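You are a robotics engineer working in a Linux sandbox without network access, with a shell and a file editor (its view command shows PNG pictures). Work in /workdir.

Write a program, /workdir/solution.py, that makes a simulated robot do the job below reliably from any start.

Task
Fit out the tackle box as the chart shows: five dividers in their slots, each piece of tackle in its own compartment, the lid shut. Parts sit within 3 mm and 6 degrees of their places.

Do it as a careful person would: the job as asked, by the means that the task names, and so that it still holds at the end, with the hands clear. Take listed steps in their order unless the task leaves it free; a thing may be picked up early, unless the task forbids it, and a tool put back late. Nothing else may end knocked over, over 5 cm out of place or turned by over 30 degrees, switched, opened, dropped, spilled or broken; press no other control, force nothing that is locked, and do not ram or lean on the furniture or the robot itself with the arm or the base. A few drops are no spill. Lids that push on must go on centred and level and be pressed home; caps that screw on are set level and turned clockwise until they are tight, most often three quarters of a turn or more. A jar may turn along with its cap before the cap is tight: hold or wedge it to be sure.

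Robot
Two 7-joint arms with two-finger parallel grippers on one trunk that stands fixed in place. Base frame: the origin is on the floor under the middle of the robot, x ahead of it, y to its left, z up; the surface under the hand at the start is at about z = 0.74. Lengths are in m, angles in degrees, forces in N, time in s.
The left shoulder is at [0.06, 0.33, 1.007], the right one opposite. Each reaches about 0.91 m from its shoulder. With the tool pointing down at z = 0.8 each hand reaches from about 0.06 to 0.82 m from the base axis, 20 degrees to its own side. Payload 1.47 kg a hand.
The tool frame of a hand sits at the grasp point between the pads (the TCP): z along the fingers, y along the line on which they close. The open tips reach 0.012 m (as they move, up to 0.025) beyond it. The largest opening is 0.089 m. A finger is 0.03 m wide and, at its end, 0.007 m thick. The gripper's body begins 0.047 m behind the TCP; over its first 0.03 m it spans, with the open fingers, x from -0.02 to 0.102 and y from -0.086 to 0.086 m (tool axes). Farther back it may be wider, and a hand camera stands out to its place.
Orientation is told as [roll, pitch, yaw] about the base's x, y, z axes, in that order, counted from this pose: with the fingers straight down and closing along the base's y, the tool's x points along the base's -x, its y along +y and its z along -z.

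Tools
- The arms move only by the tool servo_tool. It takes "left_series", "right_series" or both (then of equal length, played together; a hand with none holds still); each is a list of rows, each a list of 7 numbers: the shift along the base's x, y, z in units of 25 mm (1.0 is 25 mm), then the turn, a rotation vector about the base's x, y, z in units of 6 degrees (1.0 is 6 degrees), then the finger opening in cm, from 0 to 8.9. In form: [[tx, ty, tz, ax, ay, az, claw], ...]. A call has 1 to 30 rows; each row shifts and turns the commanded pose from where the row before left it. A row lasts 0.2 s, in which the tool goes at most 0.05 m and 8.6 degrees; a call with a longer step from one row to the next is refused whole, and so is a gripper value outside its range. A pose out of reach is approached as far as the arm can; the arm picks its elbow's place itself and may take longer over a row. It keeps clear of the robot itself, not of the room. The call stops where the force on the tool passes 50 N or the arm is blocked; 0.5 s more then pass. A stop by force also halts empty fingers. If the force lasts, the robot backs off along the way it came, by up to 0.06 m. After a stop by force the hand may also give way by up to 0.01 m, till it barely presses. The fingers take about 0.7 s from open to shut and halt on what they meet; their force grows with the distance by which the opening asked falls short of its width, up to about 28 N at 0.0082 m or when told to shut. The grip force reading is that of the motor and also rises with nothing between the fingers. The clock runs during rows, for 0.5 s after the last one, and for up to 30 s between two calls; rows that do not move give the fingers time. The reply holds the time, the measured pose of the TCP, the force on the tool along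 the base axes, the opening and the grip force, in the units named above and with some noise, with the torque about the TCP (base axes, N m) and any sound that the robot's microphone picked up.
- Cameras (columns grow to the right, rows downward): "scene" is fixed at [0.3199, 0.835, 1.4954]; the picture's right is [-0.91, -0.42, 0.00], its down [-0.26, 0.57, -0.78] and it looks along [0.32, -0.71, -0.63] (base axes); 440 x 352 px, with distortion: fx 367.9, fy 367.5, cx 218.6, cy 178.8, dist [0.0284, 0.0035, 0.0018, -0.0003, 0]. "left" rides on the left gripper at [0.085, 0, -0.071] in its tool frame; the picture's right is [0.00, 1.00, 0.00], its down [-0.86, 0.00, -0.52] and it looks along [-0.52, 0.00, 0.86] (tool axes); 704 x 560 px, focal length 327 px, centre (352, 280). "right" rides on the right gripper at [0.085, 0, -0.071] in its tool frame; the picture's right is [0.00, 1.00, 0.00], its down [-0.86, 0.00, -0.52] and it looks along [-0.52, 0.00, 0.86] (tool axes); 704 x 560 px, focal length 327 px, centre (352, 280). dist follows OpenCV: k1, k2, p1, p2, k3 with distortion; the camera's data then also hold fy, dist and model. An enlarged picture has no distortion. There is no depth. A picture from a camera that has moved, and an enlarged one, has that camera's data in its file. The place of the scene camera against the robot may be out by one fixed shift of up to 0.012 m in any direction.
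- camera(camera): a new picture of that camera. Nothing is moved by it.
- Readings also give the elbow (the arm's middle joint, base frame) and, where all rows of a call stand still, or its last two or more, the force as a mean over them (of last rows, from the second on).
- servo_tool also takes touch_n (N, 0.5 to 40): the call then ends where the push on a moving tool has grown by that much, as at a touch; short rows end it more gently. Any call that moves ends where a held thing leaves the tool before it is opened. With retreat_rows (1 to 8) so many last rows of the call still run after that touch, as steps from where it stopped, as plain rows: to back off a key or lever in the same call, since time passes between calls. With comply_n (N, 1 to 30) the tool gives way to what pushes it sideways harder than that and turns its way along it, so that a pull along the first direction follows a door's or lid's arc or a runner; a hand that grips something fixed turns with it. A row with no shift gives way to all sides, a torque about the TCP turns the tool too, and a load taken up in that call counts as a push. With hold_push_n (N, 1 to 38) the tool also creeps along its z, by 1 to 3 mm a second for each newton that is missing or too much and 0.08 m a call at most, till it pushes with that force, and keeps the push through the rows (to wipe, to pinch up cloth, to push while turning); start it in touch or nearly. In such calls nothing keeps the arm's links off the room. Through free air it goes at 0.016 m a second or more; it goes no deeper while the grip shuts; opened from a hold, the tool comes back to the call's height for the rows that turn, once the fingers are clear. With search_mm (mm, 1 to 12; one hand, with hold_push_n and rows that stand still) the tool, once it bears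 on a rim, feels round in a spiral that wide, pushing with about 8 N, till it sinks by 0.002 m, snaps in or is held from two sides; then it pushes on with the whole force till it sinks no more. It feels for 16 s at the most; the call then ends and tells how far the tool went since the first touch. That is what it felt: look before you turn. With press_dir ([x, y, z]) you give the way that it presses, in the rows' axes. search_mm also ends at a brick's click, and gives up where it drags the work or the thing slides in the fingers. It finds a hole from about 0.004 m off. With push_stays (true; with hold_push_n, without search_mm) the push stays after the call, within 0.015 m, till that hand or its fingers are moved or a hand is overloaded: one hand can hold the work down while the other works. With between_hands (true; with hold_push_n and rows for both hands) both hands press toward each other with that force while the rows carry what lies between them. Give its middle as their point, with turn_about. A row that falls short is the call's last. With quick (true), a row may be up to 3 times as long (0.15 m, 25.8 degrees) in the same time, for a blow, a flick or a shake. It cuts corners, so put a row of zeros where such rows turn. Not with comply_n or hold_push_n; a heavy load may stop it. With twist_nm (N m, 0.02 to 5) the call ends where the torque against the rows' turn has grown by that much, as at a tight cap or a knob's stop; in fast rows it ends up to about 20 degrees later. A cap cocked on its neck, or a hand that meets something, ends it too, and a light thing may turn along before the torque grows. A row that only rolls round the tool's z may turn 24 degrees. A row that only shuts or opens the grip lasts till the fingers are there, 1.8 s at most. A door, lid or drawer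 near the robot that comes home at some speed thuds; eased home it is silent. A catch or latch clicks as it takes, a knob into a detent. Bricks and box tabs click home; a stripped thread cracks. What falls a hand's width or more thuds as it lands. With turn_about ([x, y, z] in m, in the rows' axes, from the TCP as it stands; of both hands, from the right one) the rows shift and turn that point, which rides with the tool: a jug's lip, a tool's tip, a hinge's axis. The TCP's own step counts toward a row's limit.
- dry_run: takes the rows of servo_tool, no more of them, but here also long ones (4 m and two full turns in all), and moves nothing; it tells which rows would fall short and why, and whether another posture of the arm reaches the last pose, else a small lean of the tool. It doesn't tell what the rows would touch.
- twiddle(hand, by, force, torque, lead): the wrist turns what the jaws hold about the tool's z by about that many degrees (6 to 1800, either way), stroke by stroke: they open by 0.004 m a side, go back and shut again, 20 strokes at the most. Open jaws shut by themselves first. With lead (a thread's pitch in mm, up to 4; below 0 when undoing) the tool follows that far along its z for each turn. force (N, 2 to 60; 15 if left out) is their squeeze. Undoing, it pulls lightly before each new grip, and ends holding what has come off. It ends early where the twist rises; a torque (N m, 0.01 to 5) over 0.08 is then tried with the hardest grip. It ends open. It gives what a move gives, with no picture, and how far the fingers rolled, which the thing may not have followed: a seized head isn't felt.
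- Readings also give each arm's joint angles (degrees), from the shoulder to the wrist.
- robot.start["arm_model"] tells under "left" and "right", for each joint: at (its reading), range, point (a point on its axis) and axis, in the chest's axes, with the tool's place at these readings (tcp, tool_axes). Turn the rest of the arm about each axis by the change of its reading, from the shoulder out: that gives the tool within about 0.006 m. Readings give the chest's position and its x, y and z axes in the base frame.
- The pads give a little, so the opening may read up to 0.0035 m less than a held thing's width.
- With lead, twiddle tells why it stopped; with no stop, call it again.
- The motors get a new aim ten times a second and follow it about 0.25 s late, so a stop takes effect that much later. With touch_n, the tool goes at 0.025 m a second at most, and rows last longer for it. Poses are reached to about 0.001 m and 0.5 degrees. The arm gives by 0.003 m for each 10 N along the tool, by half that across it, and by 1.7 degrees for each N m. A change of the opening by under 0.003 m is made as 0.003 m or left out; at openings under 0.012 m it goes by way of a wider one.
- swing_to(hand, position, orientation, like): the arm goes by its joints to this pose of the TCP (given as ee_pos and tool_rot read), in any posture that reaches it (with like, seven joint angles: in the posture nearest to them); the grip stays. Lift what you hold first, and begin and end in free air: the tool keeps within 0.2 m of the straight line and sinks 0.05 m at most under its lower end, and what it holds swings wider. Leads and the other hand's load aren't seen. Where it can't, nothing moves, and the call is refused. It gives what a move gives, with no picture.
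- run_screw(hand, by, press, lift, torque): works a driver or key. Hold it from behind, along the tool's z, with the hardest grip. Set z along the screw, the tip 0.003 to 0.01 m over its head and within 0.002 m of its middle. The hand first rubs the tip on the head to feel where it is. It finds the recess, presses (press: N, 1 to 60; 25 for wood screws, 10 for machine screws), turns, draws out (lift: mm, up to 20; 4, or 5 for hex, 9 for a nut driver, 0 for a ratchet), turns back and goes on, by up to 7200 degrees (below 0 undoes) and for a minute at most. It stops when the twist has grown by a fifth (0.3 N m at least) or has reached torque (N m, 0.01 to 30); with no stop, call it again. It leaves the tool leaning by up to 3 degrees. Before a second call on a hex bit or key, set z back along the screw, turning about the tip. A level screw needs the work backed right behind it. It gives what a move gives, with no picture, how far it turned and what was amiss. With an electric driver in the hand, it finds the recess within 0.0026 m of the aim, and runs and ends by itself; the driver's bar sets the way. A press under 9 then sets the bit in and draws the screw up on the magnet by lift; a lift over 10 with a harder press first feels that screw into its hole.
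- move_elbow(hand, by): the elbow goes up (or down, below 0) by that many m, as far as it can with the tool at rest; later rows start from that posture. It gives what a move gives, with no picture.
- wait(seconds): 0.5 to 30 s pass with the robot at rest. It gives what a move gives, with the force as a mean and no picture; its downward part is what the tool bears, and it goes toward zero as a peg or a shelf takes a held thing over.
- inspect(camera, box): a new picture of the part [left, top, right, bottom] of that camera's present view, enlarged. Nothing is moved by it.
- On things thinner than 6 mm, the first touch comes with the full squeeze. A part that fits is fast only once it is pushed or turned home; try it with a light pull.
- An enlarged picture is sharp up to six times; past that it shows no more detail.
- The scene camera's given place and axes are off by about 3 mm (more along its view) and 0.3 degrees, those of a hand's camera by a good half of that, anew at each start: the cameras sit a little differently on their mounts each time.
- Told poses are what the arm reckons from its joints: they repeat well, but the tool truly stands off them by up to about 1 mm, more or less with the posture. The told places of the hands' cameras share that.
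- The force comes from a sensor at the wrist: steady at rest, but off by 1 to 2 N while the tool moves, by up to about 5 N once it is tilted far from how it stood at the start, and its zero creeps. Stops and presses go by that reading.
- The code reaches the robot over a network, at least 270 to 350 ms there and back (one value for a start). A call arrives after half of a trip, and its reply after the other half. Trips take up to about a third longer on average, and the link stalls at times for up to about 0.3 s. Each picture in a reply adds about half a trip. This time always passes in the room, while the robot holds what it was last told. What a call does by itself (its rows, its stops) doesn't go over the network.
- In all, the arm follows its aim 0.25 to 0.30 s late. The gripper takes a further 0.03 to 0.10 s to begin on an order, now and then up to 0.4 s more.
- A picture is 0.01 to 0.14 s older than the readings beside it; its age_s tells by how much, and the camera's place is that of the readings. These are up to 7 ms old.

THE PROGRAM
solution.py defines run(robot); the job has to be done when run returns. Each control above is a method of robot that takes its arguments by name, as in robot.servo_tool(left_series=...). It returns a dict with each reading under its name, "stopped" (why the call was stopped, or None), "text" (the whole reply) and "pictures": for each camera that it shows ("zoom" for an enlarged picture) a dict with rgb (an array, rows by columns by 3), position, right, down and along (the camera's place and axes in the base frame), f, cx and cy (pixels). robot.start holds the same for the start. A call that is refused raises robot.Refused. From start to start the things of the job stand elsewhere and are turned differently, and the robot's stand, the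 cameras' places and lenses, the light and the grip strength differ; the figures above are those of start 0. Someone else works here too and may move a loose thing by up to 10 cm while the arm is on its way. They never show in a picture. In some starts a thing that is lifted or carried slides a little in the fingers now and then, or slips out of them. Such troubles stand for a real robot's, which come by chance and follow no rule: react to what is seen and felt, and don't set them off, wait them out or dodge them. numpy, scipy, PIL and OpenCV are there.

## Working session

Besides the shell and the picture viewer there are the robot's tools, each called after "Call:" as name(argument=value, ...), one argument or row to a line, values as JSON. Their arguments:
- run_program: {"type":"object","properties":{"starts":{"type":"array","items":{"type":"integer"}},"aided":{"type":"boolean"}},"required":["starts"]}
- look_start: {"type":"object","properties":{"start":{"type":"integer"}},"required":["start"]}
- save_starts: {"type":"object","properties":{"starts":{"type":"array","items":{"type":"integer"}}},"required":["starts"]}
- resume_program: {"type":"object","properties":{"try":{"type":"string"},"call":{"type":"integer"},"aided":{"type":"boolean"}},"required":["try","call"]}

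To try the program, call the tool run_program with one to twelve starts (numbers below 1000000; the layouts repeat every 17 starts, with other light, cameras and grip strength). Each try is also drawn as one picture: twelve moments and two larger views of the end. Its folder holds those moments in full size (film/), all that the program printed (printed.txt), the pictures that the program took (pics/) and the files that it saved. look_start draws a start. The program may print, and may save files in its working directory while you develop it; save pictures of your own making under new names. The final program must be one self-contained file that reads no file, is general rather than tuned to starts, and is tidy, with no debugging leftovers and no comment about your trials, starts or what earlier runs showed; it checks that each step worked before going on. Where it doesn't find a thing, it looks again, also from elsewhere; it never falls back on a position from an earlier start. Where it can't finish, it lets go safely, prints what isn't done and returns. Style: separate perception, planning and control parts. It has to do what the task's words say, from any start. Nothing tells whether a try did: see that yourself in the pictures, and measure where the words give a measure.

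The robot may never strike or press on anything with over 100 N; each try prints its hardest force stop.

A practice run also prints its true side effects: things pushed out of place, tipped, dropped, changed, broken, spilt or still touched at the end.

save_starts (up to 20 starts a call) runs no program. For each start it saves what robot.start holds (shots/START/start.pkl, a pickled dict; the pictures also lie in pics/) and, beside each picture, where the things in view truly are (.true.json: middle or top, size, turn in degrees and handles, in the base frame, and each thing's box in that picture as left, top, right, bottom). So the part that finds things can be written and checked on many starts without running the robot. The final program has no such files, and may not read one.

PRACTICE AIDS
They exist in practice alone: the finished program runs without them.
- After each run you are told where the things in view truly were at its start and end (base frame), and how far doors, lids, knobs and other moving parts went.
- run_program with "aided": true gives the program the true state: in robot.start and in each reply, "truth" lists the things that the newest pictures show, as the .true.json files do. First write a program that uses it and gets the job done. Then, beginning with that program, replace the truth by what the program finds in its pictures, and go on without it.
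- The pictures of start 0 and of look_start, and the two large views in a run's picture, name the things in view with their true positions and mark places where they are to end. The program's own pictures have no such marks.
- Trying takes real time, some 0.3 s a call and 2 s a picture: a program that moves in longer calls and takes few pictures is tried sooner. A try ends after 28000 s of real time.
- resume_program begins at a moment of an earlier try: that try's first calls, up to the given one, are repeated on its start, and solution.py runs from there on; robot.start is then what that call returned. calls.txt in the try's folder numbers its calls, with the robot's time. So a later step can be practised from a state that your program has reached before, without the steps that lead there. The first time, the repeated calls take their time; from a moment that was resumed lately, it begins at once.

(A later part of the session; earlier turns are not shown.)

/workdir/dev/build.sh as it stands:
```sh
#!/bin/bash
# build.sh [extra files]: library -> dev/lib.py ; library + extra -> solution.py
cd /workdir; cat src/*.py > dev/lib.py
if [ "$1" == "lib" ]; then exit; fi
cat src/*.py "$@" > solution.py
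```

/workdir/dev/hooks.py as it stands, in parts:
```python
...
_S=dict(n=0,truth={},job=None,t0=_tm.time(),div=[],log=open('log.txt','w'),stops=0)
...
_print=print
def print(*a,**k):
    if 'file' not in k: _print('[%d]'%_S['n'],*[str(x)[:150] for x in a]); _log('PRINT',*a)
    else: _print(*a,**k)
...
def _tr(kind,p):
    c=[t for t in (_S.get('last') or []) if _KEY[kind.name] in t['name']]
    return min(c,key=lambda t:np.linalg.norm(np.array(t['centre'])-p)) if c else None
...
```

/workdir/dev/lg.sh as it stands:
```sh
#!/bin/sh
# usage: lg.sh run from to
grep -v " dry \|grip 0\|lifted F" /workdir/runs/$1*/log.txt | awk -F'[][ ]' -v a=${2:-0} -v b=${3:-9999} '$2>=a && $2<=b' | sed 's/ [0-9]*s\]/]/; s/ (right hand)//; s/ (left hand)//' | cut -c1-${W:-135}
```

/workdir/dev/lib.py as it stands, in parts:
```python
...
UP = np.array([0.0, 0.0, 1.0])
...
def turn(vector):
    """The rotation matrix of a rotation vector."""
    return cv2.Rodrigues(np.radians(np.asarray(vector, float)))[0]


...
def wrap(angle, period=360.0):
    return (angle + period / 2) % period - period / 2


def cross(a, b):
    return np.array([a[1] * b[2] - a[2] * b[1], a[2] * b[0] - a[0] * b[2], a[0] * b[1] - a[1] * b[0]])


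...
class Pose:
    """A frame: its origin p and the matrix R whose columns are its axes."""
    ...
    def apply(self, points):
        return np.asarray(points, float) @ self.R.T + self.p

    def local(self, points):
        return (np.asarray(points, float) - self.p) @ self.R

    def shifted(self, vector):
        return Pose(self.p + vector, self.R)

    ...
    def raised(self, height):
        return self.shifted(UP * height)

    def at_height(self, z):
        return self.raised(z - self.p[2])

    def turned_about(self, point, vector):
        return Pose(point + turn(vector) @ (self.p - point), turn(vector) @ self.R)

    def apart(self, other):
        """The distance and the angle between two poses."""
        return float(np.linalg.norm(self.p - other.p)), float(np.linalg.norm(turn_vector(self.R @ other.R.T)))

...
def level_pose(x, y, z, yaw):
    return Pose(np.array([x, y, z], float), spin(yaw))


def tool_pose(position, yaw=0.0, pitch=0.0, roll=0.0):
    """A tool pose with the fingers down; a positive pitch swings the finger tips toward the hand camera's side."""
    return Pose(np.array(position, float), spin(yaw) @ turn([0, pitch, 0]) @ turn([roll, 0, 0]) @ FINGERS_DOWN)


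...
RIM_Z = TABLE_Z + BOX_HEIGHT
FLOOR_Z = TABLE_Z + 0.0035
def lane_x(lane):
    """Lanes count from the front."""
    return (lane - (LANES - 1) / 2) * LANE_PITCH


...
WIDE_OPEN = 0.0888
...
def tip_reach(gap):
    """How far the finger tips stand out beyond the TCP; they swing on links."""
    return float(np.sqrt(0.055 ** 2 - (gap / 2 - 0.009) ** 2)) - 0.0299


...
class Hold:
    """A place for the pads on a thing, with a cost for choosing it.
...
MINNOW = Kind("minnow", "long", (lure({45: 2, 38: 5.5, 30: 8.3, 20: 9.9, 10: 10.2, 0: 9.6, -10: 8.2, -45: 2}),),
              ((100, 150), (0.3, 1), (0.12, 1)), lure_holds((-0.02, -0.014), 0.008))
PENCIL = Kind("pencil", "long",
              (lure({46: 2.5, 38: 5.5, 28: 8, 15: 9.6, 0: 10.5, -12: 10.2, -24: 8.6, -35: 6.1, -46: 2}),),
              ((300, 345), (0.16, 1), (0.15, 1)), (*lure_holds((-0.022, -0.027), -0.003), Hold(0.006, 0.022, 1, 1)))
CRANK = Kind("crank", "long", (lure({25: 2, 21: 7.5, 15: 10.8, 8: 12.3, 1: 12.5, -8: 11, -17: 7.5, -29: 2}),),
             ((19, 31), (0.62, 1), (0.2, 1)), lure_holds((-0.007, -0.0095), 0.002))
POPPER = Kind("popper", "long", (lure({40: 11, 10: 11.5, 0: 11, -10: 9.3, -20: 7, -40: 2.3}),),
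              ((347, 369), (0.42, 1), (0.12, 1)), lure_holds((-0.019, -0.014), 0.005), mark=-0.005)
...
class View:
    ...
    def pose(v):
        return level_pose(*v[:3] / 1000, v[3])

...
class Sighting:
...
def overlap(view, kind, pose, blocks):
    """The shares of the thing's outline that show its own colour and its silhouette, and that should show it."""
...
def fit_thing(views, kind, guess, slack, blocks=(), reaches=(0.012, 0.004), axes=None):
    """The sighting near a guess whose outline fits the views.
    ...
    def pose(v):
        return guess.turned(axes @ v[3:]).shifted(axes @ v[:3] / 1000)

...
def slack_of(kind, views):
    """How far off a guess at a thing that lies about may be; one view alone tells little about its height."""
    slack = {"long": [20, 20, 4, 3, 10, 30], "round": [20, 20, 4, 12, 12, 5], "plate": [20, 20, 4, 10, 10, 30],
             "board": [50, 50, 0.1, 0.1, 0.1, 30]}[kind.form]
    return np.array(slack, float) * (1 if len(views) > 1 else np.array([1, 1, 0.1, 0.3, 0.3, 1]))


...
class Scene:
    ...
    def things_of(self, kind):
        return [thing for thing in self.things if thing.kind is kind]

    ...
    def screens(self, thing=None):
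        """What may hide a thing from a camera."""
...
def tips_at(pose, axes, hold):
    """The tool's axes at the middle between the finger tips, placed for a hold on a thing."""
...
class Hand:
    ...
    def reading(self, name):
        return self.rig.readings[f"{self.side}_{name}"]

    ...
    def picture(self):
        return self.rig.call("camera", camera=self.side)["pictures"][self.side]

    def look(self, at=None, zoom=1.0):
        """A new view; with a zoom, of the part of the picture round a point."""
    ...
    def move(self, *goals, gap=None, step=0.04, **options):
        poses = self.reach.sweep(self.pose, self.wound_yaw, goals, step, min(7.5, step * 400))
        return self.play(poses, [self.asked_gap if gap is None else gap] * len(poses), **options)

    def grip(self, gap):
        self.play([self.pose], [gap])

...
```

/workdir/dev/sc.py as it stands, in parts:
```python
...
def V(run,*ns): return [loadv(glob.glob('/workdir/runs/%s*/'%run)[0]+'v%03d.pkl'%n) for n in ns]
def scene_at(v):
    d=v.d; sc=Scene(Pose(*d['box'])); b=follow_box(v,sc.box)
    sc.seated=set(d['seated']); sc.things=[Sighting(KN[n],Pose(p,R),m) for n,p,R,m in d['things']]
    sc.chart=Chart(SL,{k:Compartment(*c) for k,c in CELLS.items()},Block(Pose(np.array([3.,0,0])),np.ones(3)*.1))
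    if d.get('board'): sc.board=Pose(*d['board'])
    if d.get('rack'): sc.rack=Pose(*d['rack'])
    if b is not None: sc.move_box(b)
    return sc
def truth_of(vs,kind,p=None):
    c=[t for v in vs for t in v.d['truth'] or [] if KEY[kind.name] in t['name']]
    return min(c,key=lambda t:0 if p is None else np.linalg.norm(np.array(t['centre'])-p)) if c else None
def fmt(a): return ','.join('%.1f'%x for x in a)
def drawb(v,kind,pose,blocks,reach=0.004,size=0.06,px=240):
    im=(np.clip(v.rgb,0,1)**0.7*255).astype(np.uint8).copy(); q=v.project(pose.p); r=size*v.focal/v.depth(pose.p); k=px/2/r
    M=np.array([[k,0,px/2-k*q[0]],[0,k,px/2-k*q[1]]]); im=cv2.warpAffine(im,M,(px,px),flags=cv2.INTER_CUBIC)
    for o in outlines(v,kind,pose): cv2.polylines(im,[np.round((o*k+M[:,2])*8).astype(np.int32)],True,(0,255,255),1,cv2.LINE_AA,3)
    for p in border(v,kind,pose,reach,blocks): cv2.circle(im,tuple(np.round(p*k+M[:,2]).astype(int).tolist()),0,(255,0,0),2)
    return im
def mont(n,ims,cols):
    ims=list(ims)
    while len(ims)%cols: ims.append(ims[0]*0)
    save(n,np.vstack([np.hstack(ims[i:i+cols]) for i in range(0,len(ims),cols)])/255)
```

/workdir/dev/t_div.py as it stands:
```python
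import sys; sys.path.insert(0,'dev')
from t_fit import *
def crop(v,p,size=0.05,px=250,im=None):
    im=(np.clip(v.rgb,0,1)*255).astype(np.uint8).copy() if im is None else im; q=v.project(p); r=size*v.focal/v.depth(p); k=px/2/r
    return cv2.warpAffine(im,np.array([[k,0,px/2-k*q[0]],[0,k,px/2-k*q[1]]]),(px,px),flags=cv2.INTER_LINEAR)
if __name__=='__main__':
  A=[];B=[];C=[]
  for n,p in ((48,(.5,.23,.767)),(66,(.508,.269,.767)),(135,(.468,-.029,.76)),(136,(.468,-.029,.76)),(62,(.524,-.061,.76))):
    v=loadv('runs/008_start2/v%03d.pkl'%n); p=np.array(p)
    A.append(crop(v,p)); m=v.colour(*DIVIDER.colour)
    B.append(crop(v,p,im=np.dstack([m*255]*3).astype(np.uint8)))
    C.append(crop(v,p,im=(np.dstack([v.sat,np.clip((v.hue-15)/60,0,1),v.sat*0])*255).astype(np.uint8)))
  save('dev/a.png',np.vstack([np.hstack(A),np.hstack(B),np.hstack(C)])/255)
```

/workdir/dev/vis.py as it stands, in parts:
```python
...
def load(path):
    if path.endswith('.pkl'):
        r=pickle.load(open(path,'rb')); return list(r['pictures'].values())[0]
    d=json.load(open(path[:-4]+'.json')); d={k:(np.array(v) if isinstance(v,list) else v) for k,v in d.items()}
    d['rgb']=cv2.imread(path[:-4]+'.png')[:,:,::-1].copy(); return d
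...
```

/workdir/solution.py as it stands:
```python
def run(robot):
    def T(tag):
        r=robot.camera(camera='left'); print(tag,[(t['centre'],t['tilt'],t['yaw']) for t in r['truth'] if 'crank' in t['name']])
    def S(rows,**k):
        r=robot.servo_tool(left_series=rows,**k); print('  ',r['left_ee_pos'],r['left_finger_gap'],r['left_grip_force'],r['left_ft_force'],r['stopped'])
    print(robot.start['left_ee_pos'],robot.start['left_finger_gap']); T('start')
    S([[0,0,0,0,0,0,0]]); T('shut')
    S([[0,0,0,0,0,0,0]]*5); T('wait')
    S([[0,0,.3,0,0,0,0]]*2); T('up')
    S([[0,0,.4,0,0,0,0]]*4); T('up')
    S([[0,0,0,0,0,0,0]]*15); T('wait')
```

```bash
cd /workdir; cat > dev/u1.py <<'E'
from sc import *
vs=V('025_start12',312,315,318,403,418,687); ims=[]
for v in vs:
    sc=scene_at(v); t=sc.things_of(FLOAT)[0]
    ims.append(drawb(v,FLOAT,t.pose,sc.screens(t),size=0.07,px=330))
    now=fit_thing([v],FLOAT,t.pose,slack_of(FLOAT,[v]),sc.screens(t),(0.007,0.004))
    print(v.n if hasattr(v,'n') else '',now.match,now.pose.apart(t.pose),overlap(v,FLOAT,t.pose,sc.screens(t)))
mont('dev/a.png',ims,3)
E
python3 dev/u1.py
```

```text
 0.39954504359998827 (0.0034370687906722314, 1.6764796045054526) [0.15719361 0.42273535 1.05150977]
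 0.33876247719222924 (0.0006087025507361726, 0.41419984895261097) [0.31871227 0.38470825 1.13561368]
 0.1294642857142857 (0.00010203459007889919, 1.8193708072125447) [0.13080169 0.15189873 1.05738397]
 0.10560591393118014 (0.0034187230863913527, 3.198565872484636) [0.1339207  0.15859031 1.04933921]
 0.12614678899082568 (0.00044570692918528815, 1.6319908397921061) [0.11810682 0.1311333  1.06035606]
 0.4420005393904887 (0.005891671855704164, 1.3915123408379517) [0.10926163 0.1451131  1.06103286]
```

View /workdir/dev/a.png

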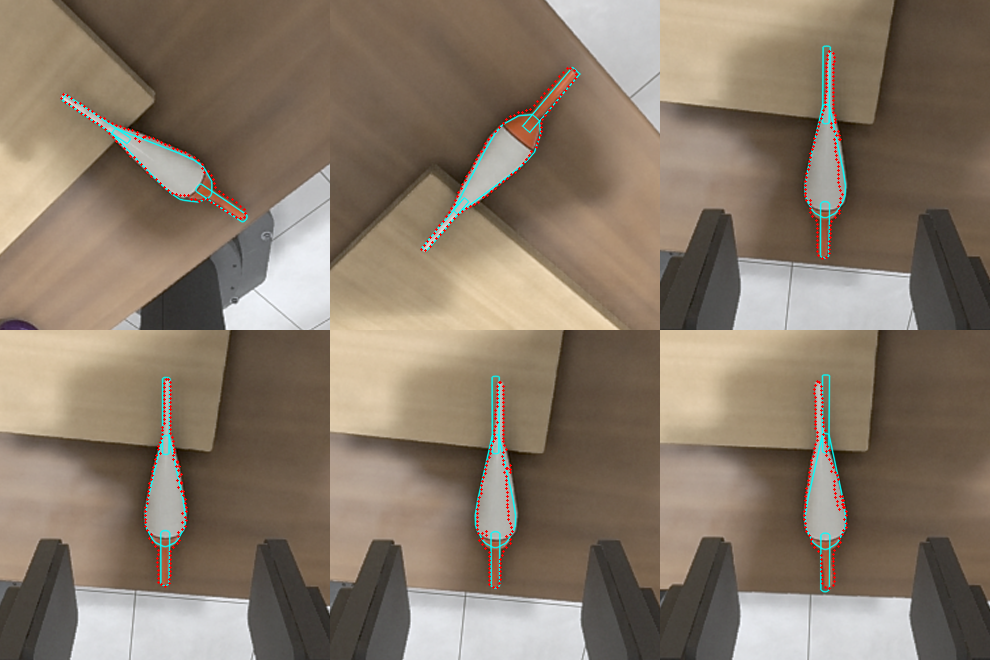

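```bash
cd /workdir; cat > dev/u2.py <<'E'
from sc import *
vs=V('025_start12',705)+V('025_start15',131,134,137,140,148); ims=[]
for v in vs:
    ims.append(cv2.resize((np.clip(v.rgb,0,1)**0.8*255).astype(np.uint8),(470,374)))
mont('dev/a.png',ims,3)
E
python3 dev/u2.py
```

```text
(no output)
```

View /workdir/dev/a.png

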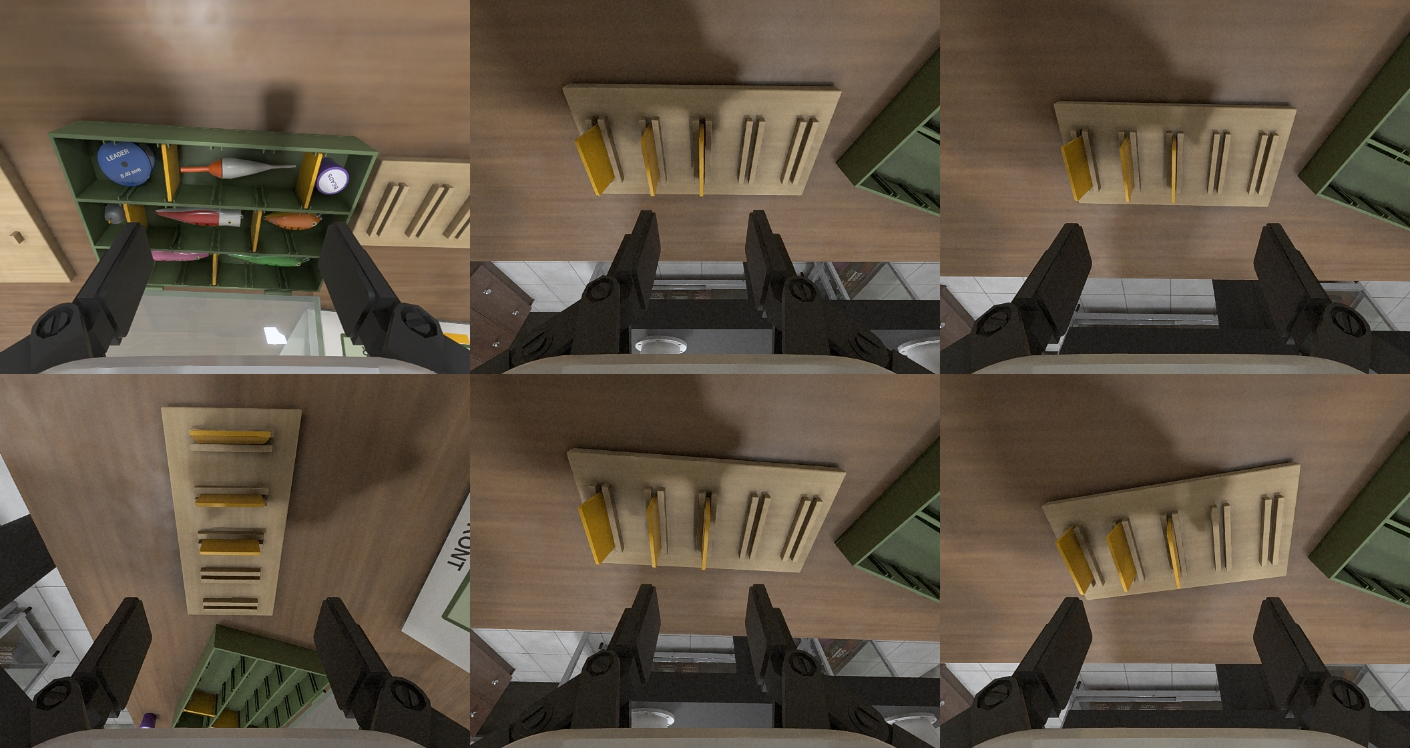

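```bash
cd /workdir; W=150 dev/lg.sh 025_start4 40 330 | head -90
```

```text
[42] choose divider 6s left 477,240,791 y167 l0 open 21/3.0 -> 542,-18,783 y-174 l0 drop 0 shift 0
[44] confirm True m0.79 err 0,-1,1 yaw 0 tilt 0/0
[49] picked gap 0.0029
[55] in_hand True err -1,-1,0 yaw 0 tilt 1/0 moved 1.3mm 0.9deg gap 0.0029
[56]   reply ["stopped in row 26: the force on the tool changed by as much as was asked; the commanded pose now lies on the row's l
[56] let go 540,-19,783 y-174 l1 drop 2 F [-0.5, 0.2, 0.9]
[62] slot (1, 5) True err -1,-0,-0 yaw 0 tilt 0/0
[63] choose divider 0s left 487,279,791 y167 l0 open 21/3.0 -> 481,12,783 y-174 l0 drop 0 shift 0
[65] confirm True m0.82 err -1,-0,1 yaw 1 tilt 0/0
[70] picked gap 0.0029
[74] in_hand True err -1,-0,1 yaw 0 tilt 1/0 moved 1.0mm 0.9deg gap 0.0029
[75] let go 481,12,783 y-173 l1 drop 1 F [-0.4, 0.2, 1.8]
[81] slot (0, 4) True err -2,0,-0 yaw 0 tilt 0/0
[82] choose divider 0s left 495,317,791 y167 l0 open 21/3.0 -> 584,61,783 y6 l0 drop 0 shift 0
[84] confirm True m0.83 err -0,-0,1 yaw 1 tilt 1/0
[89] picked gap 0.0029
[92]   reply ['stopped in row 3: the held thing left the tool; the commanded pose is now the measured one']
[92] PRINT Setback: the divider slipped out.
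[99] slot (2, 3) False err 53,5,1 yaw -90 tilt 0/90
[105] inspect True divider m0.91 err -2,-0,-0 yaw 89 tilt 90/90  [102, 105]
[111] slot (2, 3) False err 53,5,1 yaw -90 tilt 0/90
[111] choose divider 0s None
[111] choose divider 0s None
[114] choose divider 3s left 522,55,784 y-175 l16 open 49/31.0 -> 401,33,769 y96 l15 drop 2 shift 0
[116] confirm True m0.89 err -1,0,2 yaw 90 tilt 90/90
[120]   reply ['stopped in row 1: the held thing left the tool; the commanded pose is now the measured one']
[122] PRINT Setback: the fingers missed the divider.
[128] inspect True divider m0.89 err -2,-1,0 yaw 90 tilt 90/90  [125, 128]
[134] slot (2, 3) False err 53,2,1 yaw -90 tilt 0/90
[134] choose divider 0s None
[134] choose divider 0s None
[135] choose divider 1s left 524,56,784 y6 l16 open 49/31.0 -> 401,32,769 y-84 l16 drop 2 shift 0
[137] confirm True m0.87 err -5,-1,4 yaw 90 tilt 90/90
[143] PRINT Setback: the fingers missed the divider.
[150] inspect True divider m0.91 err -1,-1,-1 yaw -90 tilt 90/90  [146, 150]
[157] slot (2, 3) False err 52,2,1 yaw -89 tilt 0/90
[157] choose divider 0s None
[157] choose divider 0s None
[158] choose divider 1s left 533,59,788 y-175 l16 open 43/31.0 -> 402,24,770 y96 l12 drop 2 shift 0
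[160] confirm True m0.87 err -2,-1,-1 yaw -89 tilt 91/90
[166] PRINT Setback: the fingers missed the divider.
[169] PRINT box moved 4,-8,-0
[172] inspect True divider m0.88 err -1,-0,-0 yaw -89 tilt 91/90  [169, 172]
[179] slot (2, 3) False err 52,9,1 yaw -88 tilt 0/90
[179] choose divider 0s None
[179] choose divider 0s None
[180] choose divider 1s left 536,46,789 y-175 l16 open 49/31.0 -> 402,13,769 y96 l15 drop 2 shift 0
[182] confirm True m0.88 err -1,-0,-0 yaw -88 tilt 90/90
[187] picked gap 0.0308
[189] let go 402,12,769 y96 l15 drop 2 F [0.4, -0.1, 0.3]
[191] PRINT set down divider 400,29,742
[197] inspect True divider m0.92 err -1,1,1 yaw -16 tilt 90/90  [194, 197]
[197] choose divider 1s None
[198] choose divider 1s left 381,27,766 y-175 l52 open 68/50.0 -> 376,27,774 y6 l38 drop 0 shift 0
[200] confirm True m0.90 err -1,-0,5 yaw -16 tilt 90/90
[206] PRINT Setback: the fingers missed the divider.
[212] inspect True divider m0.91 err -2,-0,1 yaw -16 tilt 90/90  [209, 212]
[212] choose divider 1s None
[213] choose divider 1s left 388,26,767 y6 l34 open 68/50.0 -> 374,27,767 y-174 l56 drop 0 shift 0
[215] confirm True m0.91 err -2,0,1 yaw -16 tilt 89/90
[220] picked gap 0.0499
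[222]   reply ["stopped in row 6: the force on the tool changed by as much as was asked; the commanded pose now lies on the row's li
[222] let go 375,26,769 y-174 l56 drop 0 F [0.4, -0.9, 0.9]
[224] PRINT set down divider 400,29,758
[230] inspect True divider m0.82 err -1,-0,0 yaw 0 tilt 180/0  [227, 230]
[234] choose divider 2s left 400,29,779 y-84 l0 open 21/3.0 -> 588,56,783 y6 l0 drop 0 shift 0
[236] confirm True m0.82 err -1,0,0 yaw 0 tilt 179/0
[241] picked gap 0.0029
[248] in_hand True err -2,0,0 yaw -1 tilt 179/0 moved 1.6mm 0.9deg gap 0.0029
[249] let go 591,54,782 y6 l0 drop 1 F [-1.0, 0.6, 2.6]
[255] slot (2, 3) True err -2,-1,-0 yaw 0 tilt 0/0
[256] choose divider 0s left 504,357,791 y167 l0 open 21/3.0 -> 531,86,783 y-174 l0 drop 0 shift 0
[258] confirm True m0.82 err -0,-1,0 yaw 2 tilt 3/0
[263] picked gap 0.0029
[269] in_hand True err -1,-0,-1 yaw 0 tilt 1/1 moved 1.2mm 0.6deg gap 0.0029
[270] let go 532,86,784 y-173 l1 drop 1 F [-0.3, -0.2, 0.3]
[276] slot (1, 2) True err -2,0,-0 yaw 0 tilt 0/0
[277] choose divider 0s left 513,396,791 y167 l0 open 21/3.0 -> 472,117,783 y-174 l0 drop 0 shift 0
[279] confirm True m0.86 err -1,-1,0 yaw 1 tilt 1/0
[284] picked gap 0.0029
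[288] in_hand True err -1,-0,1 yaw -0 tilt 1/0 moved 1.3mm 0.6deg gap 0.0029
[289] let go 473,118,782 y-173 l1 drop 1 F [-0.7, 0.1, 2.5]
[295] slot (0, 1) True err -1,-1,-0 yaw -0 tilt 0/0
[301] inspect True minnow m0.81 err -1,-1,0 yaw 0 tilt 0/0  [298, 301]
[303] unwound right -21,-29,-2,139,-1,70,-163
[306] choose minnow 5s right 429,-383,767 y147 l0 open 31/12.6 -> 583,77,772 y-83 l7 drop 2 shift 0
[308] confirm True m0.85 err -1,-0,0 yaw 0 tilt 0/0
[313] picked gap 0.0121
[319] in_hand True err 1,1,-1 yaw -1 tilt 7/7 moved 0.0mm 0.0deg gap 0.0121
[320] let go 584,76,772 y-84 l7 drop 0 F [0.2, -1.1, 1.2]
```

```bash
cd /workdir; W=150 dev/lg.sh 025_start13 200 760 | grep -v "choose.*None\|shove.*False\|no way to" | head -70; cat dev/x21.py | head -30
```

```text
[200] picked gap 0.012
[200] PRINT Setback: the right hand can't get where it should.
[202] let go 485,48,769 y82 l8 drop 0 F [-0.3, -0.3, 1.4]
[204] PRINT set down minnow 490,80,748
[210] inspect True minnow m0.87 err 1,-2,0 yaw 0 tilt 0/0  [207, 210]
[214] choose minnow 4s left 484,44,767 y-97 l0 open 31/12.6 -> 686,82,772 y-98 l7 drop 2 shift 0
[217] confirm True m0.89 err 0,-2,0 yaw 0 tilt 0/0
[222] picked gap 0.0115
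[225]   reply ['stopped in row 1: the held thing left the tool; the commanded pose is now the measured one']
[225] PRINT Setback: the minnow slipped out.
[237] inspect False minnow m0.00 err -1,-2,0 yaw -0 tilt 3/90 OFF -103,-44 y-14 []
[248] survey right False min 0.63 board 614,-211,746 rack 628,305,746
[260] inspect False minnow m0.63 err -3,-3,2 yaw 2 tilt 8/90 OFF -103,-45 y-12 []
[276] survey left False min 0.63 board 614,-211,746 rack 628,304,746
[283] inspect True minnow m0.58 err -1,-3,-3 yaw -1 tilt 0/90 OFF -102,-45 y-15 [279, 283]
[290] inspect True pencil m0.88 err 0,-0,0 yaw -0 tilt 0/0  [286, 290]
[293] unwound right -21,-30,-2,139,-1,70,-162
[296] choose pencil 9s right 589,-204,779 y-89 l0 open 34/15.5 -> 669,-35,777 y-98 l7 drop 6 shift 3
[298] confirm True m0.90 err 0,-0,0 yaw -0 tilt 0/0
[303] picked gap 0.0151
[309] in_hand True err -0,-0,-1 yaw -1 tilt 7/7 moved 0.0mm 0.0deg gap 0.0151
[310] let go 670,-34,774 y-98 l7 drop 3 F [0.3, 0.6, -0.6]
[318] inspect True pencil m0.80 err -0,-0,-0 yaw -0 tilt 0/0 OFF 2,3 y0 [315, 318]
[324] inspect True crank m0.85 err -0,2,0 yaw 0 tilt 0/0  [321, 324]
[327] choose crank 8s left 579,-289,783 y91 l34 open 40/22.0 -> 641,135,785 y82 l34 drop 10 shift 0
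[329] confirm True m0.87 err -1,0,0 yaw -0 tilt 0/0
[334] picked gap 0.0221
[335] PRINT Setback: the right hand can't get where it should.
[337]   reply ["stopped in row 6: the force on the tool changed by as much as was asked; the commanded pose now lies on the row's li
[337] let go 498,77,772 y81 l22 drop 0 F [0.0, -0.2, 1.0]
[339] PRINT set down crank 500,91,751
[345] inspect True crank m0.89 err -2,-0,-0 yaw 0 tilt 0/0  [342, 345]
[349] choose crank 9s left 495,73,767 y82 l0 open 40/22.1 -> 639,122,781 y81 l0 drop 10 shift 2
[353] confirm True m0.89 err -2,-0,-0 yaw 0 tilt 0/0
[358] picked gap 0.0179
[360]   reply ['stopped in row 1: the held thing left the tool; the commanded pose is now the measured one']
[363] PRINT Setback: the crank slipped out.
[372] inspect True crank m0.78 err -2,-3,-4 yaw -1 tilt 0/90  [369, 372]
[381] inspect True popper m0.90 err 1,1,0 yaw 0 tilt 0/0  [377, 381]
[383] unwound right -21,-29,-2,139,-1,70,-163
[387] choose popper 5s right 440,-13,767 y119 l0 open 32/14.3 -> 623,15,771 y-99 l0 drop 0 shift 0
[389] confirm True m0.89 err 0,1,0 yaw 0 tilt 0/0
[394] picked gap 0.0132
[400] in_hand True err -1,0,-0 yaw 2 tilt 0/0 moved 0.0mm 0.0deg gap 0.0132
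[401] let go 625,16,772 y-98 l0 drop 0 F [0.2, 0.4, -0.7]
[409] inspect True popper m0.71 err -0,-3,-0 yaw -1 tilt 0/0 OFF 2,-2 y-4 [406, 409]
[415] inspect True sinker m0.86 err 0,-1,1 yaw 0 tilt 0/0  [412, 415]
[417] unwound right -21,-29,-2,139,-1,70,-163
[418] choose sinker 3s right 632,-282,783 y150 l0 open 40/22.3 -> 618,-25,784 y82 l0 drop 10 shift 0
[420] confirm True m0.86 err 0,-0,1 yaw 0 tilt 0/0
[425] picked gap 0.0221
[431] in_hand False err -1,0,0 yaw 0 tilt 0/0 moved 0.0mm 0.0deg gap 0.0221
[432] let go 618,-26,783 y81 l0 drop 9 F [0.5, 0.3, -1.4]
[441] inspect True sinker m0.68 err -3,1,-0 yaw 0 tilt 91/0 OFF -4,0 y-35 [438, 441]
[447] inspect True bead tub m0.91 err -0,0,0 yaw 0 tilt 0/0  [444, 447]
[448] choose bead tub 1s right 701,-225,796 y-135 l8 open 44/26.0 -> 592,171,800 y82 l8 drop 12 shift 0
[450] confirm True m0.93 err -0,-0,0 yaw 0 tilt 0/0
[456] PRINT Setback: the fingers missed the bead tub.
[462] inspect True bead tub m0.90 err -0,-0,0 yaw 0 tilt 0/0  [459, 462]
[463] choose bead tub 1s right 651,-267,796 y165 l8 open 44/26.0 -> 592,171,800 y-98 l8 drop 12 shift 0
[465] confirm True m0.91 err -0,0,0 yaw 0 tilt 0/0
[470] picked gap 0.0252
[476] in_hand True err 0,0,0 yaw 0 tilt 7/7 moved 0.0mm 0.0deg gap 0.0252
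[477] let go 592,167,798 y-98 l15 drop 10 F [0.5, 0.1, -1.2]
[489] survey right False min 0.62 cra 0.78 flo 0.78 lea 0.91 board 614,-211,746 rack 628,304,746
[499] survey right False  board 614,-211,746 rack 628,304,746
[511] inspect True bead tub m0.77 err -1,-0,-0 yaw 0 tilt 0/0 OFF -0,4 y-77 [508, 511]
[518] inspect True float m0.83 err -0,1,-0 yaw 0 tilt 7/19  [514, 518]
[521] unwound right -21,-30,-2,139,-1,70,-162
[525] choose float 8s right 705,-359,772 y33 l13 open 35/17.3 -> 581,89,792 y81 l3 drop 9 shift 0
def _main(job):
    rig=job.rig; h=rig.right; _S['keep']=False
    def T(kind):
        h.picture(); t=_tr(kind,h.pose.p); return level_pose(*t['centre'],t['yaw']+180),t
    def tool_for(pose,hold,w,pitch=0):
        line=pose.R[:,1]*(1 if pose.R[0,1]*1>0 else -1); along=turn(line*pitch)@-UP
        tips=tips_at(pose,np.column_stack([cross(line,along),line,along]),hold)
        return tips.shifted(-tip_reach(w)*tips.R[:,2])
    def carry(kind,to):
        p,_=T(kind); t=tool_for(p,Hold(.0055,.004),.025)
        h.move(t.raised(.05),gap=.045); h.move(t,step=.01); h.grip(0); h.move(t.raised(.04),step=.012)
        t2=to@p.inverse()@t; h.move(t2.raised(.05),t2.raised(.001)); h.grip(.04); h.move(t2.raised(.06))
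    h.move(tool_pose([.47,-.3,.9],-90))
    home=level_pose(.43,-.22,.76,90)
    carry(CRANK,home)
    for place,bite,ask,pitch in [(-.0085,.006,0,0),(-.0085,.006,.017,0),(-.0065,.006,0,0),(-.011,.006,0,0),(-.014,.006,0,0),(-.0085,.004,0,0),(-.0085,.0075,0,0),(-.0085,.006,0,20),(-.0085,.006,0,-20),(-.0085,.006,0,0),(-.0065,.006,0,0),(-.011,.006,0,0)]:
        p,_=T(CRANK)
        if p.apart(home)[0]>.03: carry(CRANK,home); p,_=T(CRANK)
        t=tool_for(p,Hold(bite,place,-1),.02,pitch)
        h.move(t.raised(.04),gap=.038); h.move(t,step=.01); h.grip(ask); g=[h.gap]
        a,ta=T(CRANK); h.move(t.raised(.03),step=.012); g.append(h.gap); rig.call('wait',seconds=8); g.append(h.gap)
        b,tb=T(CRANK); h.move(t.raised(.001),step=.012); h.grip(.038); h.move(t.raised(.05))
        _print(place,bite,ask,pitch,g,_v(p.local(a.p)*1000),ta['tilt'],'|',_v((p.local(b.p)-[0,0,.03])*1000),tb['tilt'],round(wrap(b.yaw-p.yaw)))
```

```bash
cd /workdir; cat > dev/x30.py <<'E'
def _main(job):
    rig=job.rig; h=rig.left; _S['keep']=False
    h.asked_gap=0.0
    def T(kind):
        h.picture(); t=_tr(kind,h.pose.p); b=[x for x in _S['last'] if x['name']=='tackle box'][0]
        return level_pose(*t['centre'],t['yaw']+180),t,level_pose(*b['centre'][:2],RIM_Z,b['yaw']+90)
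    h.move(h.pose.raised(.05)); 
    p,t,box=T(MINNOW)
    def show(tag):
        p,t,b=T(MINNOW); l=b.local(p.p)
        _print(tag,'x-lane %.1f y %.1f z %.1f yaw %.0f tilt %s boxmove %.1f'%(1000*(l[0]-lane_x(0)),1000*l[1],1000*(p.p[2]-FLOOR_Z),wrap(p.yaw-b.yaw-90),t['tilt'],1000*b.apart(box)[0])); return p,b
    show('start')
    def drag(side,force,length=.018,along=0.0):
        p,t,b=T(MINNOW); q=b.local(p.apply([along,0,0]))
        tool=tool_pose(b.apply([lane_x(0)+side*(.0255-.003-.0155),q[1],0.03]),b.yaw)
        h.move(tool,gap=0.0); h.move(tool.at_height(FLOOR_Z+.025+.012),step=.005,touch_n=4)
        z=h.pose.p[2]-.0244-FLOOR_Z
        r=h.move(h.pose.shifted(-side*length*b.R[:,0]),step=.003,hold_push_n=force)
        f=h.reading('ft_force'); z2=h.pose.p[2]-.0244-FLOOR_Z
        show('drag %d %dN z %.1f->%.1f %s %s'%(side,force,z*1000,z2*1000,f,r and r[:40]))
        h.move(h.pose.raised(.05),step=.01); show('   after')
    s=1 if box.local(p.p)[0]>lane_x(0) else -1
    drag(s,3,.015,.008)
    drag(s,3,.015,.008)
    drag(s,6,.015,.008)
    drag(-s,3,.015,.008)
    drag(-s,6,.015,.008)
    drag(-s,3,.015,-.015)
    drag(s,3,.015,-.015)
E
dev/build.sh dev/hooks.py dev/x30.py
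```

```text
(no output)
```

Call:
resume_program(
  try="025_start13",
  call=225,
  aided=true,
)

```text
start 13: the program ran to its end; ended at 529 s after 58 calls; force stops 0; side effects: none; picture: runs/027_start13/film.png
truly, at the start (base frame, m): tackle box middle [0.635, 0.07, 0.758], turned -99.0 degrees; yellow divider middle [0.624, 0.396, 0.767], turned -89.0 degrees; yellow divider middle [0.624, 0.356, 0.767], turned -89.0 degrees; yellow divider middle [0.625, 0.316, 0.767], turned -89.0 degrees; yellow divider middle [0.625, 0.276, 0.767], turned -89.0 degrees; yellow divider middle [0.625, 0.236, 0.767], turned -89.0 degrees; green minnow lure middle [0.473, -0.232, 0.748], turned -120.0 degrees; pink pencil lure middle [0.588, -0.162, 0.76], turned -89.0 degrees; orange crank lure middle [0.579, -0.281, 0.76], turned -89.0 degrees; red popper lure middle [0.456, -0.044, 0.748], turned 119.0 degrees; bell sinker middle [0.632, -0.281, 0.763], turned -89.0 degrees; purple bead tub middle [0.702, -0.224, 0.763], turned -108.0 degrees; white float middle [0.709, -0.352, 0.748], turned -145.0 degrees; blue leader spool middle [0.518, -0.333, 0.758], turned 172.0 degrees; tackle board middle [0.614, -0.212, 0.75], turned -89.0 degrees; tackle box lid middle [0.768, 0.05, 0.847], turned to 125.0 degrees (shut 0.0, open 125.0)
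truly, at the end (base frame, m): tackle box middle [0.632, 0.068, 0.758], turned -98.0 degrees; yellow divider middle [0.589, 0.15, 0.759], turned -98.0 degrees; yellow divider middle [0.637, 0.105, 0.759], turned -97.0 degrees; yellow divider middle [0.685, 0.06, 0.759], turned 81.0 degrees; yellow divider middle [0.573, 0.038, 0.759], turned -98.0 degrees; yellow divider middle [0.621, -0.007, 0.759], turned -98.0 degrees; green minnow lure middle [0.577, 0.09, 0.752], turned -106.0 degrees; pink pencil lure middle [0.588, -0.162, 0.76], turned -89.0 degrees; orange crank lure middle [0.579, -0.281, 0.76], turned -89.0 degrees; red popper lure middle [0.456, -0.044, 0.748], turned 119.0 degrees; bell sinker middle [0.632, -0.281, 0.763], turned -89.0 degrees; purple bead tub middle [0.702, -0.224, 0.763], turned -108.0 degrees; white float middle [0.709, -0.352, 0.748], turned -145.0 degrees; blue leader spool middle [0.518, -0.333, 0.758], turned 172.0 degrees; divider board middle [0.628, 0.305, 0.75], turned -80.0 degrees; tackle board middle [0.614, -0.212, 0.75], turned -89.0 degrees
truly, parts that move: tackle box lid turns from 0 (shut) to 125 (open) degrees: 125 at the start, 125 to 125 on the way, 125 at the end
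start x-lane 5.4 y 15.4 z 10.5 yaw -14 tilt 90 boxmove 0.0
drag 1 3N z 20.3->19.9 [-0.2, 0.4, 0.3] None x-lane -2.7 y 15.3 z 9.5 yaw -15 tilt 46 boxmove 0.0
   after x-lane -2.7 y 15.3 z 9.5 yaw -15 tilt 46 boxmove 0.0
drag 1 3N z 18.7->17.7 [-0.4, -0.1, 0.3] None x-lane -9.6 y 14.3 z 8.5 yaw -15 tilt 0 boxmove 0.0
   after x-lane -9.6 y 14.3 z 8.5 yaw -15 tilt 0 boxmove 0.0
drag 1 6N z 17.1->17.1 [2.5, 0.3, 6.3] None x-lane -14.6 y 13.6 z 8.5 yaw -9 tilt 0 boxmove 2.0
   after x-lane -14.6 y 13.6 z 8.5 yaw -9 tilt 0 boxmove 2.0
drag -1 3N z 17.1->16.9 [-1.5, -0.4, 3.3] None x-lane 0.6 y 13.7 z 8.5 yaw -8 tilt 0 boxmove 2.0
   after x-lane 0.6 y 13.7 z 8.5 yaw -8 tilt 0 boxmove 2.0
drag -1 6N z 17.1->16.9 [-3.6, 0.0, 6.8] None x-lane 9.8 y 13.0 z 8.5 yaw -8 tilt 0 boxmove 1.0
   after x-lane 9.8 y 13.0 z 8.5 yaw -8 tilt 0 boxmove 1.0
drag -1 3N z 31.6->26.9 [-0.3, 0.1, 0.5] None x-lane 9.8 y 13.0 z 8.5 yaw -8 tilt 0 boxmove 1.0
   after x-lane 9.8 y 13.0 z 8.5 yaw -8 tilt 0 boxmove 1.0
drag 1 3N z 16.9->16.7 [0.9, -0.8, 2.7] None x-lane -2.5 y 14.3 z 8.5 yaw -7 tilt 1 boxmove 1.4
   after x-lane -3.5 y 14.1 z 8.5 yaw -8 tilt 0 boxmove 1.0
[58] Not done: the dividers; the tackle; the lid.
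calls 58 t 528.5 real 176
```

```bash
cd /workdir; cat > dev/u3.py <<'E'
from sc import *
import os
ims=[]
def go(kind,ns):
    vs=V('025_start13',*ns); sc=scene_at(vs[-1]); t=truth_of(vs,kind); sc.things=[x for x in sc.things if x.kind is not kind]
    P=level_pose(*t['centre'],t['yaw']+180); bl=sc.screens()
    for roll in (0,90):
        s=fit_thing(vs,kind,P@Pose(R=turn([roll,0,0])),slack_of(kind,vs),bl)
        print(kind.name,ns,roll,'m%.2f'%s.match,fmt((s.pose.p-P.p)*1000),[overlap(v,kind,s.pose,bl).round(2) for v in vs])
    for v in vs: ims.append(drawb(v,kind,s.pose,bl,size=0.07,px=280))
print(sorted(int(f[1:4]) for f in os.listdir('/workdir/runs/025_start13') if f.endswith('pkl') and 225<int(f[1:4])<285))
go(MINNOW,(279,283)); go(MINNOW,(228,231)); go(MINNOW,(234,237)); go(CRANK,(369,372))
mont('dev/a.png',ims,4)
E
python3 dev/u3.py
```

```text
[228, 231, 234, 237, 240, 242, 244, 246, 248, 251, 254, 257, 260, 263, 266, 268, 270, 272, 274, 276, 279, 283]
minnow (279, 283) 0 m0.59 -1.0,-2.5,-2.2 [array([0.32, 0.91, 1.1 ]), array([0.2 , 0.92, 1.08])]
minnow (279, 283) 90 m0.57 -2.4,-2.6,0.6 [array([0.34, 0.99, 1.17]), array([0.23, 0.99, 1.24])]
minnow (228, 231) 0 m0.33 -1.7,-4.3,-1.7 [array([0.18, 0.85, 1.09]), array([0.08, 0.66, 0.78])]
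minnow (228, 231) 90 m0.32 -2.3,-4.9,-0.6 [array([0.19, 0.94, 1.23]), array([0.09, 0.77, 0.89])]
minnow (234, 237) 0 m0.59 -1.3,-2.1,-0.0 [array([0.2 , 0.93, 1.09]), array([0.34, 0.92, 1.13])]
minnow (234, 237) 90 m0.50 -2.4,-3.6,0.3 [array([0.16, 0.98, 1.29]), array([0.36, 0.98, 1.21])]
crank (369, 372) 0 m0.75 -1.9,0.0,2.2 [array([0.38, 0.73, 0.87]), array([0.21, 0.84, 1.02])]
crank (369, 372) 90 m0.78 -1.1,1.7,4.3 [array([0.38, 0.73, 0.87]), array([0.26, 0.95, 1.14])]
```

View /workdir/dev/a.png

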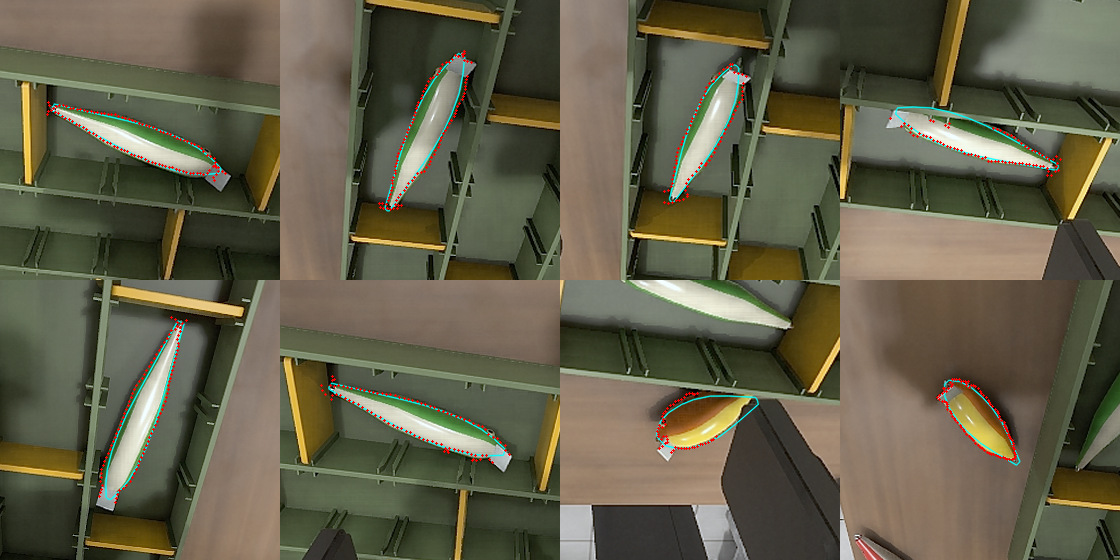

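```bash
cd /workdir; cat > dev/u4.py <<'E'
from sc import *
import json
for s in range(17):
    T={}
    for f in glob.glob('/workdir/shots/%d/pics/*.true.json'%s):
        j=json.load(open(f)); j=j['things'] if isinstance(j,dict) and 'things' in j else j
        for t in j:
            if t.get('tilt') and 'lid' not in t['name'] and t['tilt']>3 and not ('float' in t['name'] and t['tilt'] in (19,20,18)): T[t['name']]=t['tilt']
    print(s,T)
print(sorted(glob.glob('/workdir/runs/*start0')))
E
python3 dev/u4.py; ls shots/0/pics; python3 -c "
import json;j=json.load(open('/workdir/shots/0/pics/000_right.true.json'));print(str(j)[:1500])"
```

```text
0 {'green minnow lure': 134}
1 {'white float': 33, 'blue leader spool': 35}
2 {}
3 {'blue leader spool': 28}
4 {'purple bead tub': 86}
5 {'red popper lure': 14, 'white float': 9}
6 {'purple bead tub': 86}
7 {'blue leader spool': 18}
8 {}
9 {'white float': 21}
10 {}
11 {'blue leader spool': 31}
12 {'purple bead tub': 180, 'white float': 11}
13 {'blue leader spool': 33}
14 {}
15 {}
16 {}
['/workdir/runs/007_start0']
000_left.json
000_left.png
000_left.true.json
000_right.json
000_right.png
000_right.true.json
000_scene.json
000_scene.png
000_scene.true.json
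{'time_s': 0.0, 'things': [{'name': 'tackle box', 'centre': [0.63, 0.005, 0.758], 'size': [0.232, 0.165, 0.036], 'yaw': -94.0, 'tilt': 0, 'foot_top_z': [0.74, 0.776], 'box': [537, 243, 704, 385]}, {'name': 'yellow divider', 'centre': [0.643, 0.327, 0.767], 'size': [0.003, 0.05, 0.031], 'yaw': -82.0, 'tilt': 0, 'foot_top_z': [0.752, 0.783]}, {'name': 'yellow divider', 'centre': [0.648, 0.287, 0.767], 'size': [0.003, 0.05, 0.031], 'yaw': -82.0, 'tilt': 0, 'foot_top_z': [0.752, 0.783]}, {'name': 'yellow divider', 'centre': [0.654, 0.248, 0.767], 'size': [0.003, 0.05, 0.031], 'yaw': -82.0, 'tilt': 0, 'foot_top_z': [0.752, 0.783]}, {'name': 'yellow divider', 'centre': [0.659, 0.208, 0.767], 'size': [0.003, 0.05, 0.031], 'yaw': -82.0, 'tilt': 0, 'foot_top_z': [0.752, 0.783]}, {'name': 'yellow divider', 'centre': [0.665, 0.169, 0.767], 'size': [0.003, 0.05, 0.031], 'yaw': -82.0, 'tilt': 0, 'foot_top_z': [0.752, 0.783]}, {'name': 'green minnow lure', 'centre': [0.466, -0.227, 0.749], 'size': [0.09, 0.021, 0.016], 'yaw': -89.0, 'tilt': 134, 'foot_top_z': [0.735, 0.764], 'box': [446, 162, 552, 187]}, {'name': 'pink pencil lure', 'centre': [0.59, -0.235, 0.76], 'size': [0.092, 0.021, 0.016], 'yaw': -90.0, 'tilt': 0, 'foot_top_z': [0.752, 0.768], 'box': [424, 283, 514, 302]}, {'name': 'orange crank lure', 'centre': [0.58, -0.354, 0.76], 'size': [0.054, 0.025, 0.016], 'yaw': -90.0, 'tilt': 0, 'foot_top_z': [0.752, 0.768], 'box': [333, 273, 387, 296]}, {'name': 'red popper lure', 'centre':
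```

```bash
cd /workdir; cat > dev/x31.py <<'E'
def _main(job):
    rig=job.rig; h=rig.right
    def T(kind):
        h.picture(); t=_tr(kind,h.pose.p); return level_pose(*t['centre'],t['yaw']+180),t
    def tool_for(pose,w):
        line=pose.R[:,1]*(1 if pose.R[0,1]>0 else -1); along=-UP
        tips=tips_at(pose,np.column_stack([cross(line,along),line,along]),Hold(.005,.004))
        return tips.shifted(-tip_reach(w)*tips.R[:,2])
    h.move(tool_pose([.47,-.3,.98],-90))
    L=(MINNOW,PENCIL,CRANK,POPPER)
    h.picture(); _print([(t['name'],t['centre']) for t in _S['last']])
    for k,y in zip(L,(-.1,-.22,-.34,-.46)):
        p,_=T(k); t=tool_for(p,.02)
        h.move(t.raised(.06),gap=.045); h.move(t,step=.01); h.grip(0); h.move(t.raised(.06),step=.012)
        t2=tool_pose([.40,y,t.p[2]-p.p[2]+.749],-90); h.move(t2.raised(.07),t2.raised(.001)); h.grip(.04); h.move(t2.raised(.06)); h.move(tool_pose([.47,-.3,.98],-90))
    for step in range(4):
        for k in L:
            h.move(tool_pose([.42,-.28,.98],-90))
            p,tt=T(k); t=tool_for(p,.02)
            h.move(t.raised(.06),gap=.045); h.move(t,step=.01); h.grip(0); h.move(t.raised(.06),step=.012)
            ax=p.R[:,0]*np.sign(p.R[1,0])
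            t2=t.turned_about(p.p,ax*-46).shifted([.40-p.p[0],0,.014]); h.move(t2.raised(.05),t2,step=.02); h.grip(.03); h.move(t2@Pose(np.array([0,0,-.06])),step=.02)
            h.move(tool_pose(p.p+[0,0,.16],-90),gap=WIDE_OPEN)
            p,tt=T(k); ns=[]
            for yaw in (-100,-10):
                h.move(tool_pose(p.p+[0,0,.1],yaw)); ns.append(h.look().n)
            _print(k.name,tt['tilt'],ns)
        ns=[]
        for x,y in ((.36,-.14),(.36,-.4),(.58,-.2)):
            h.move(tool_pose([x,y,1.0],-25)); ns.append(h.look().n)
        _print('survey',ns)
E
dev/build.sh dev/hooks.py dev/x31.py
```

```text
(no output)
```

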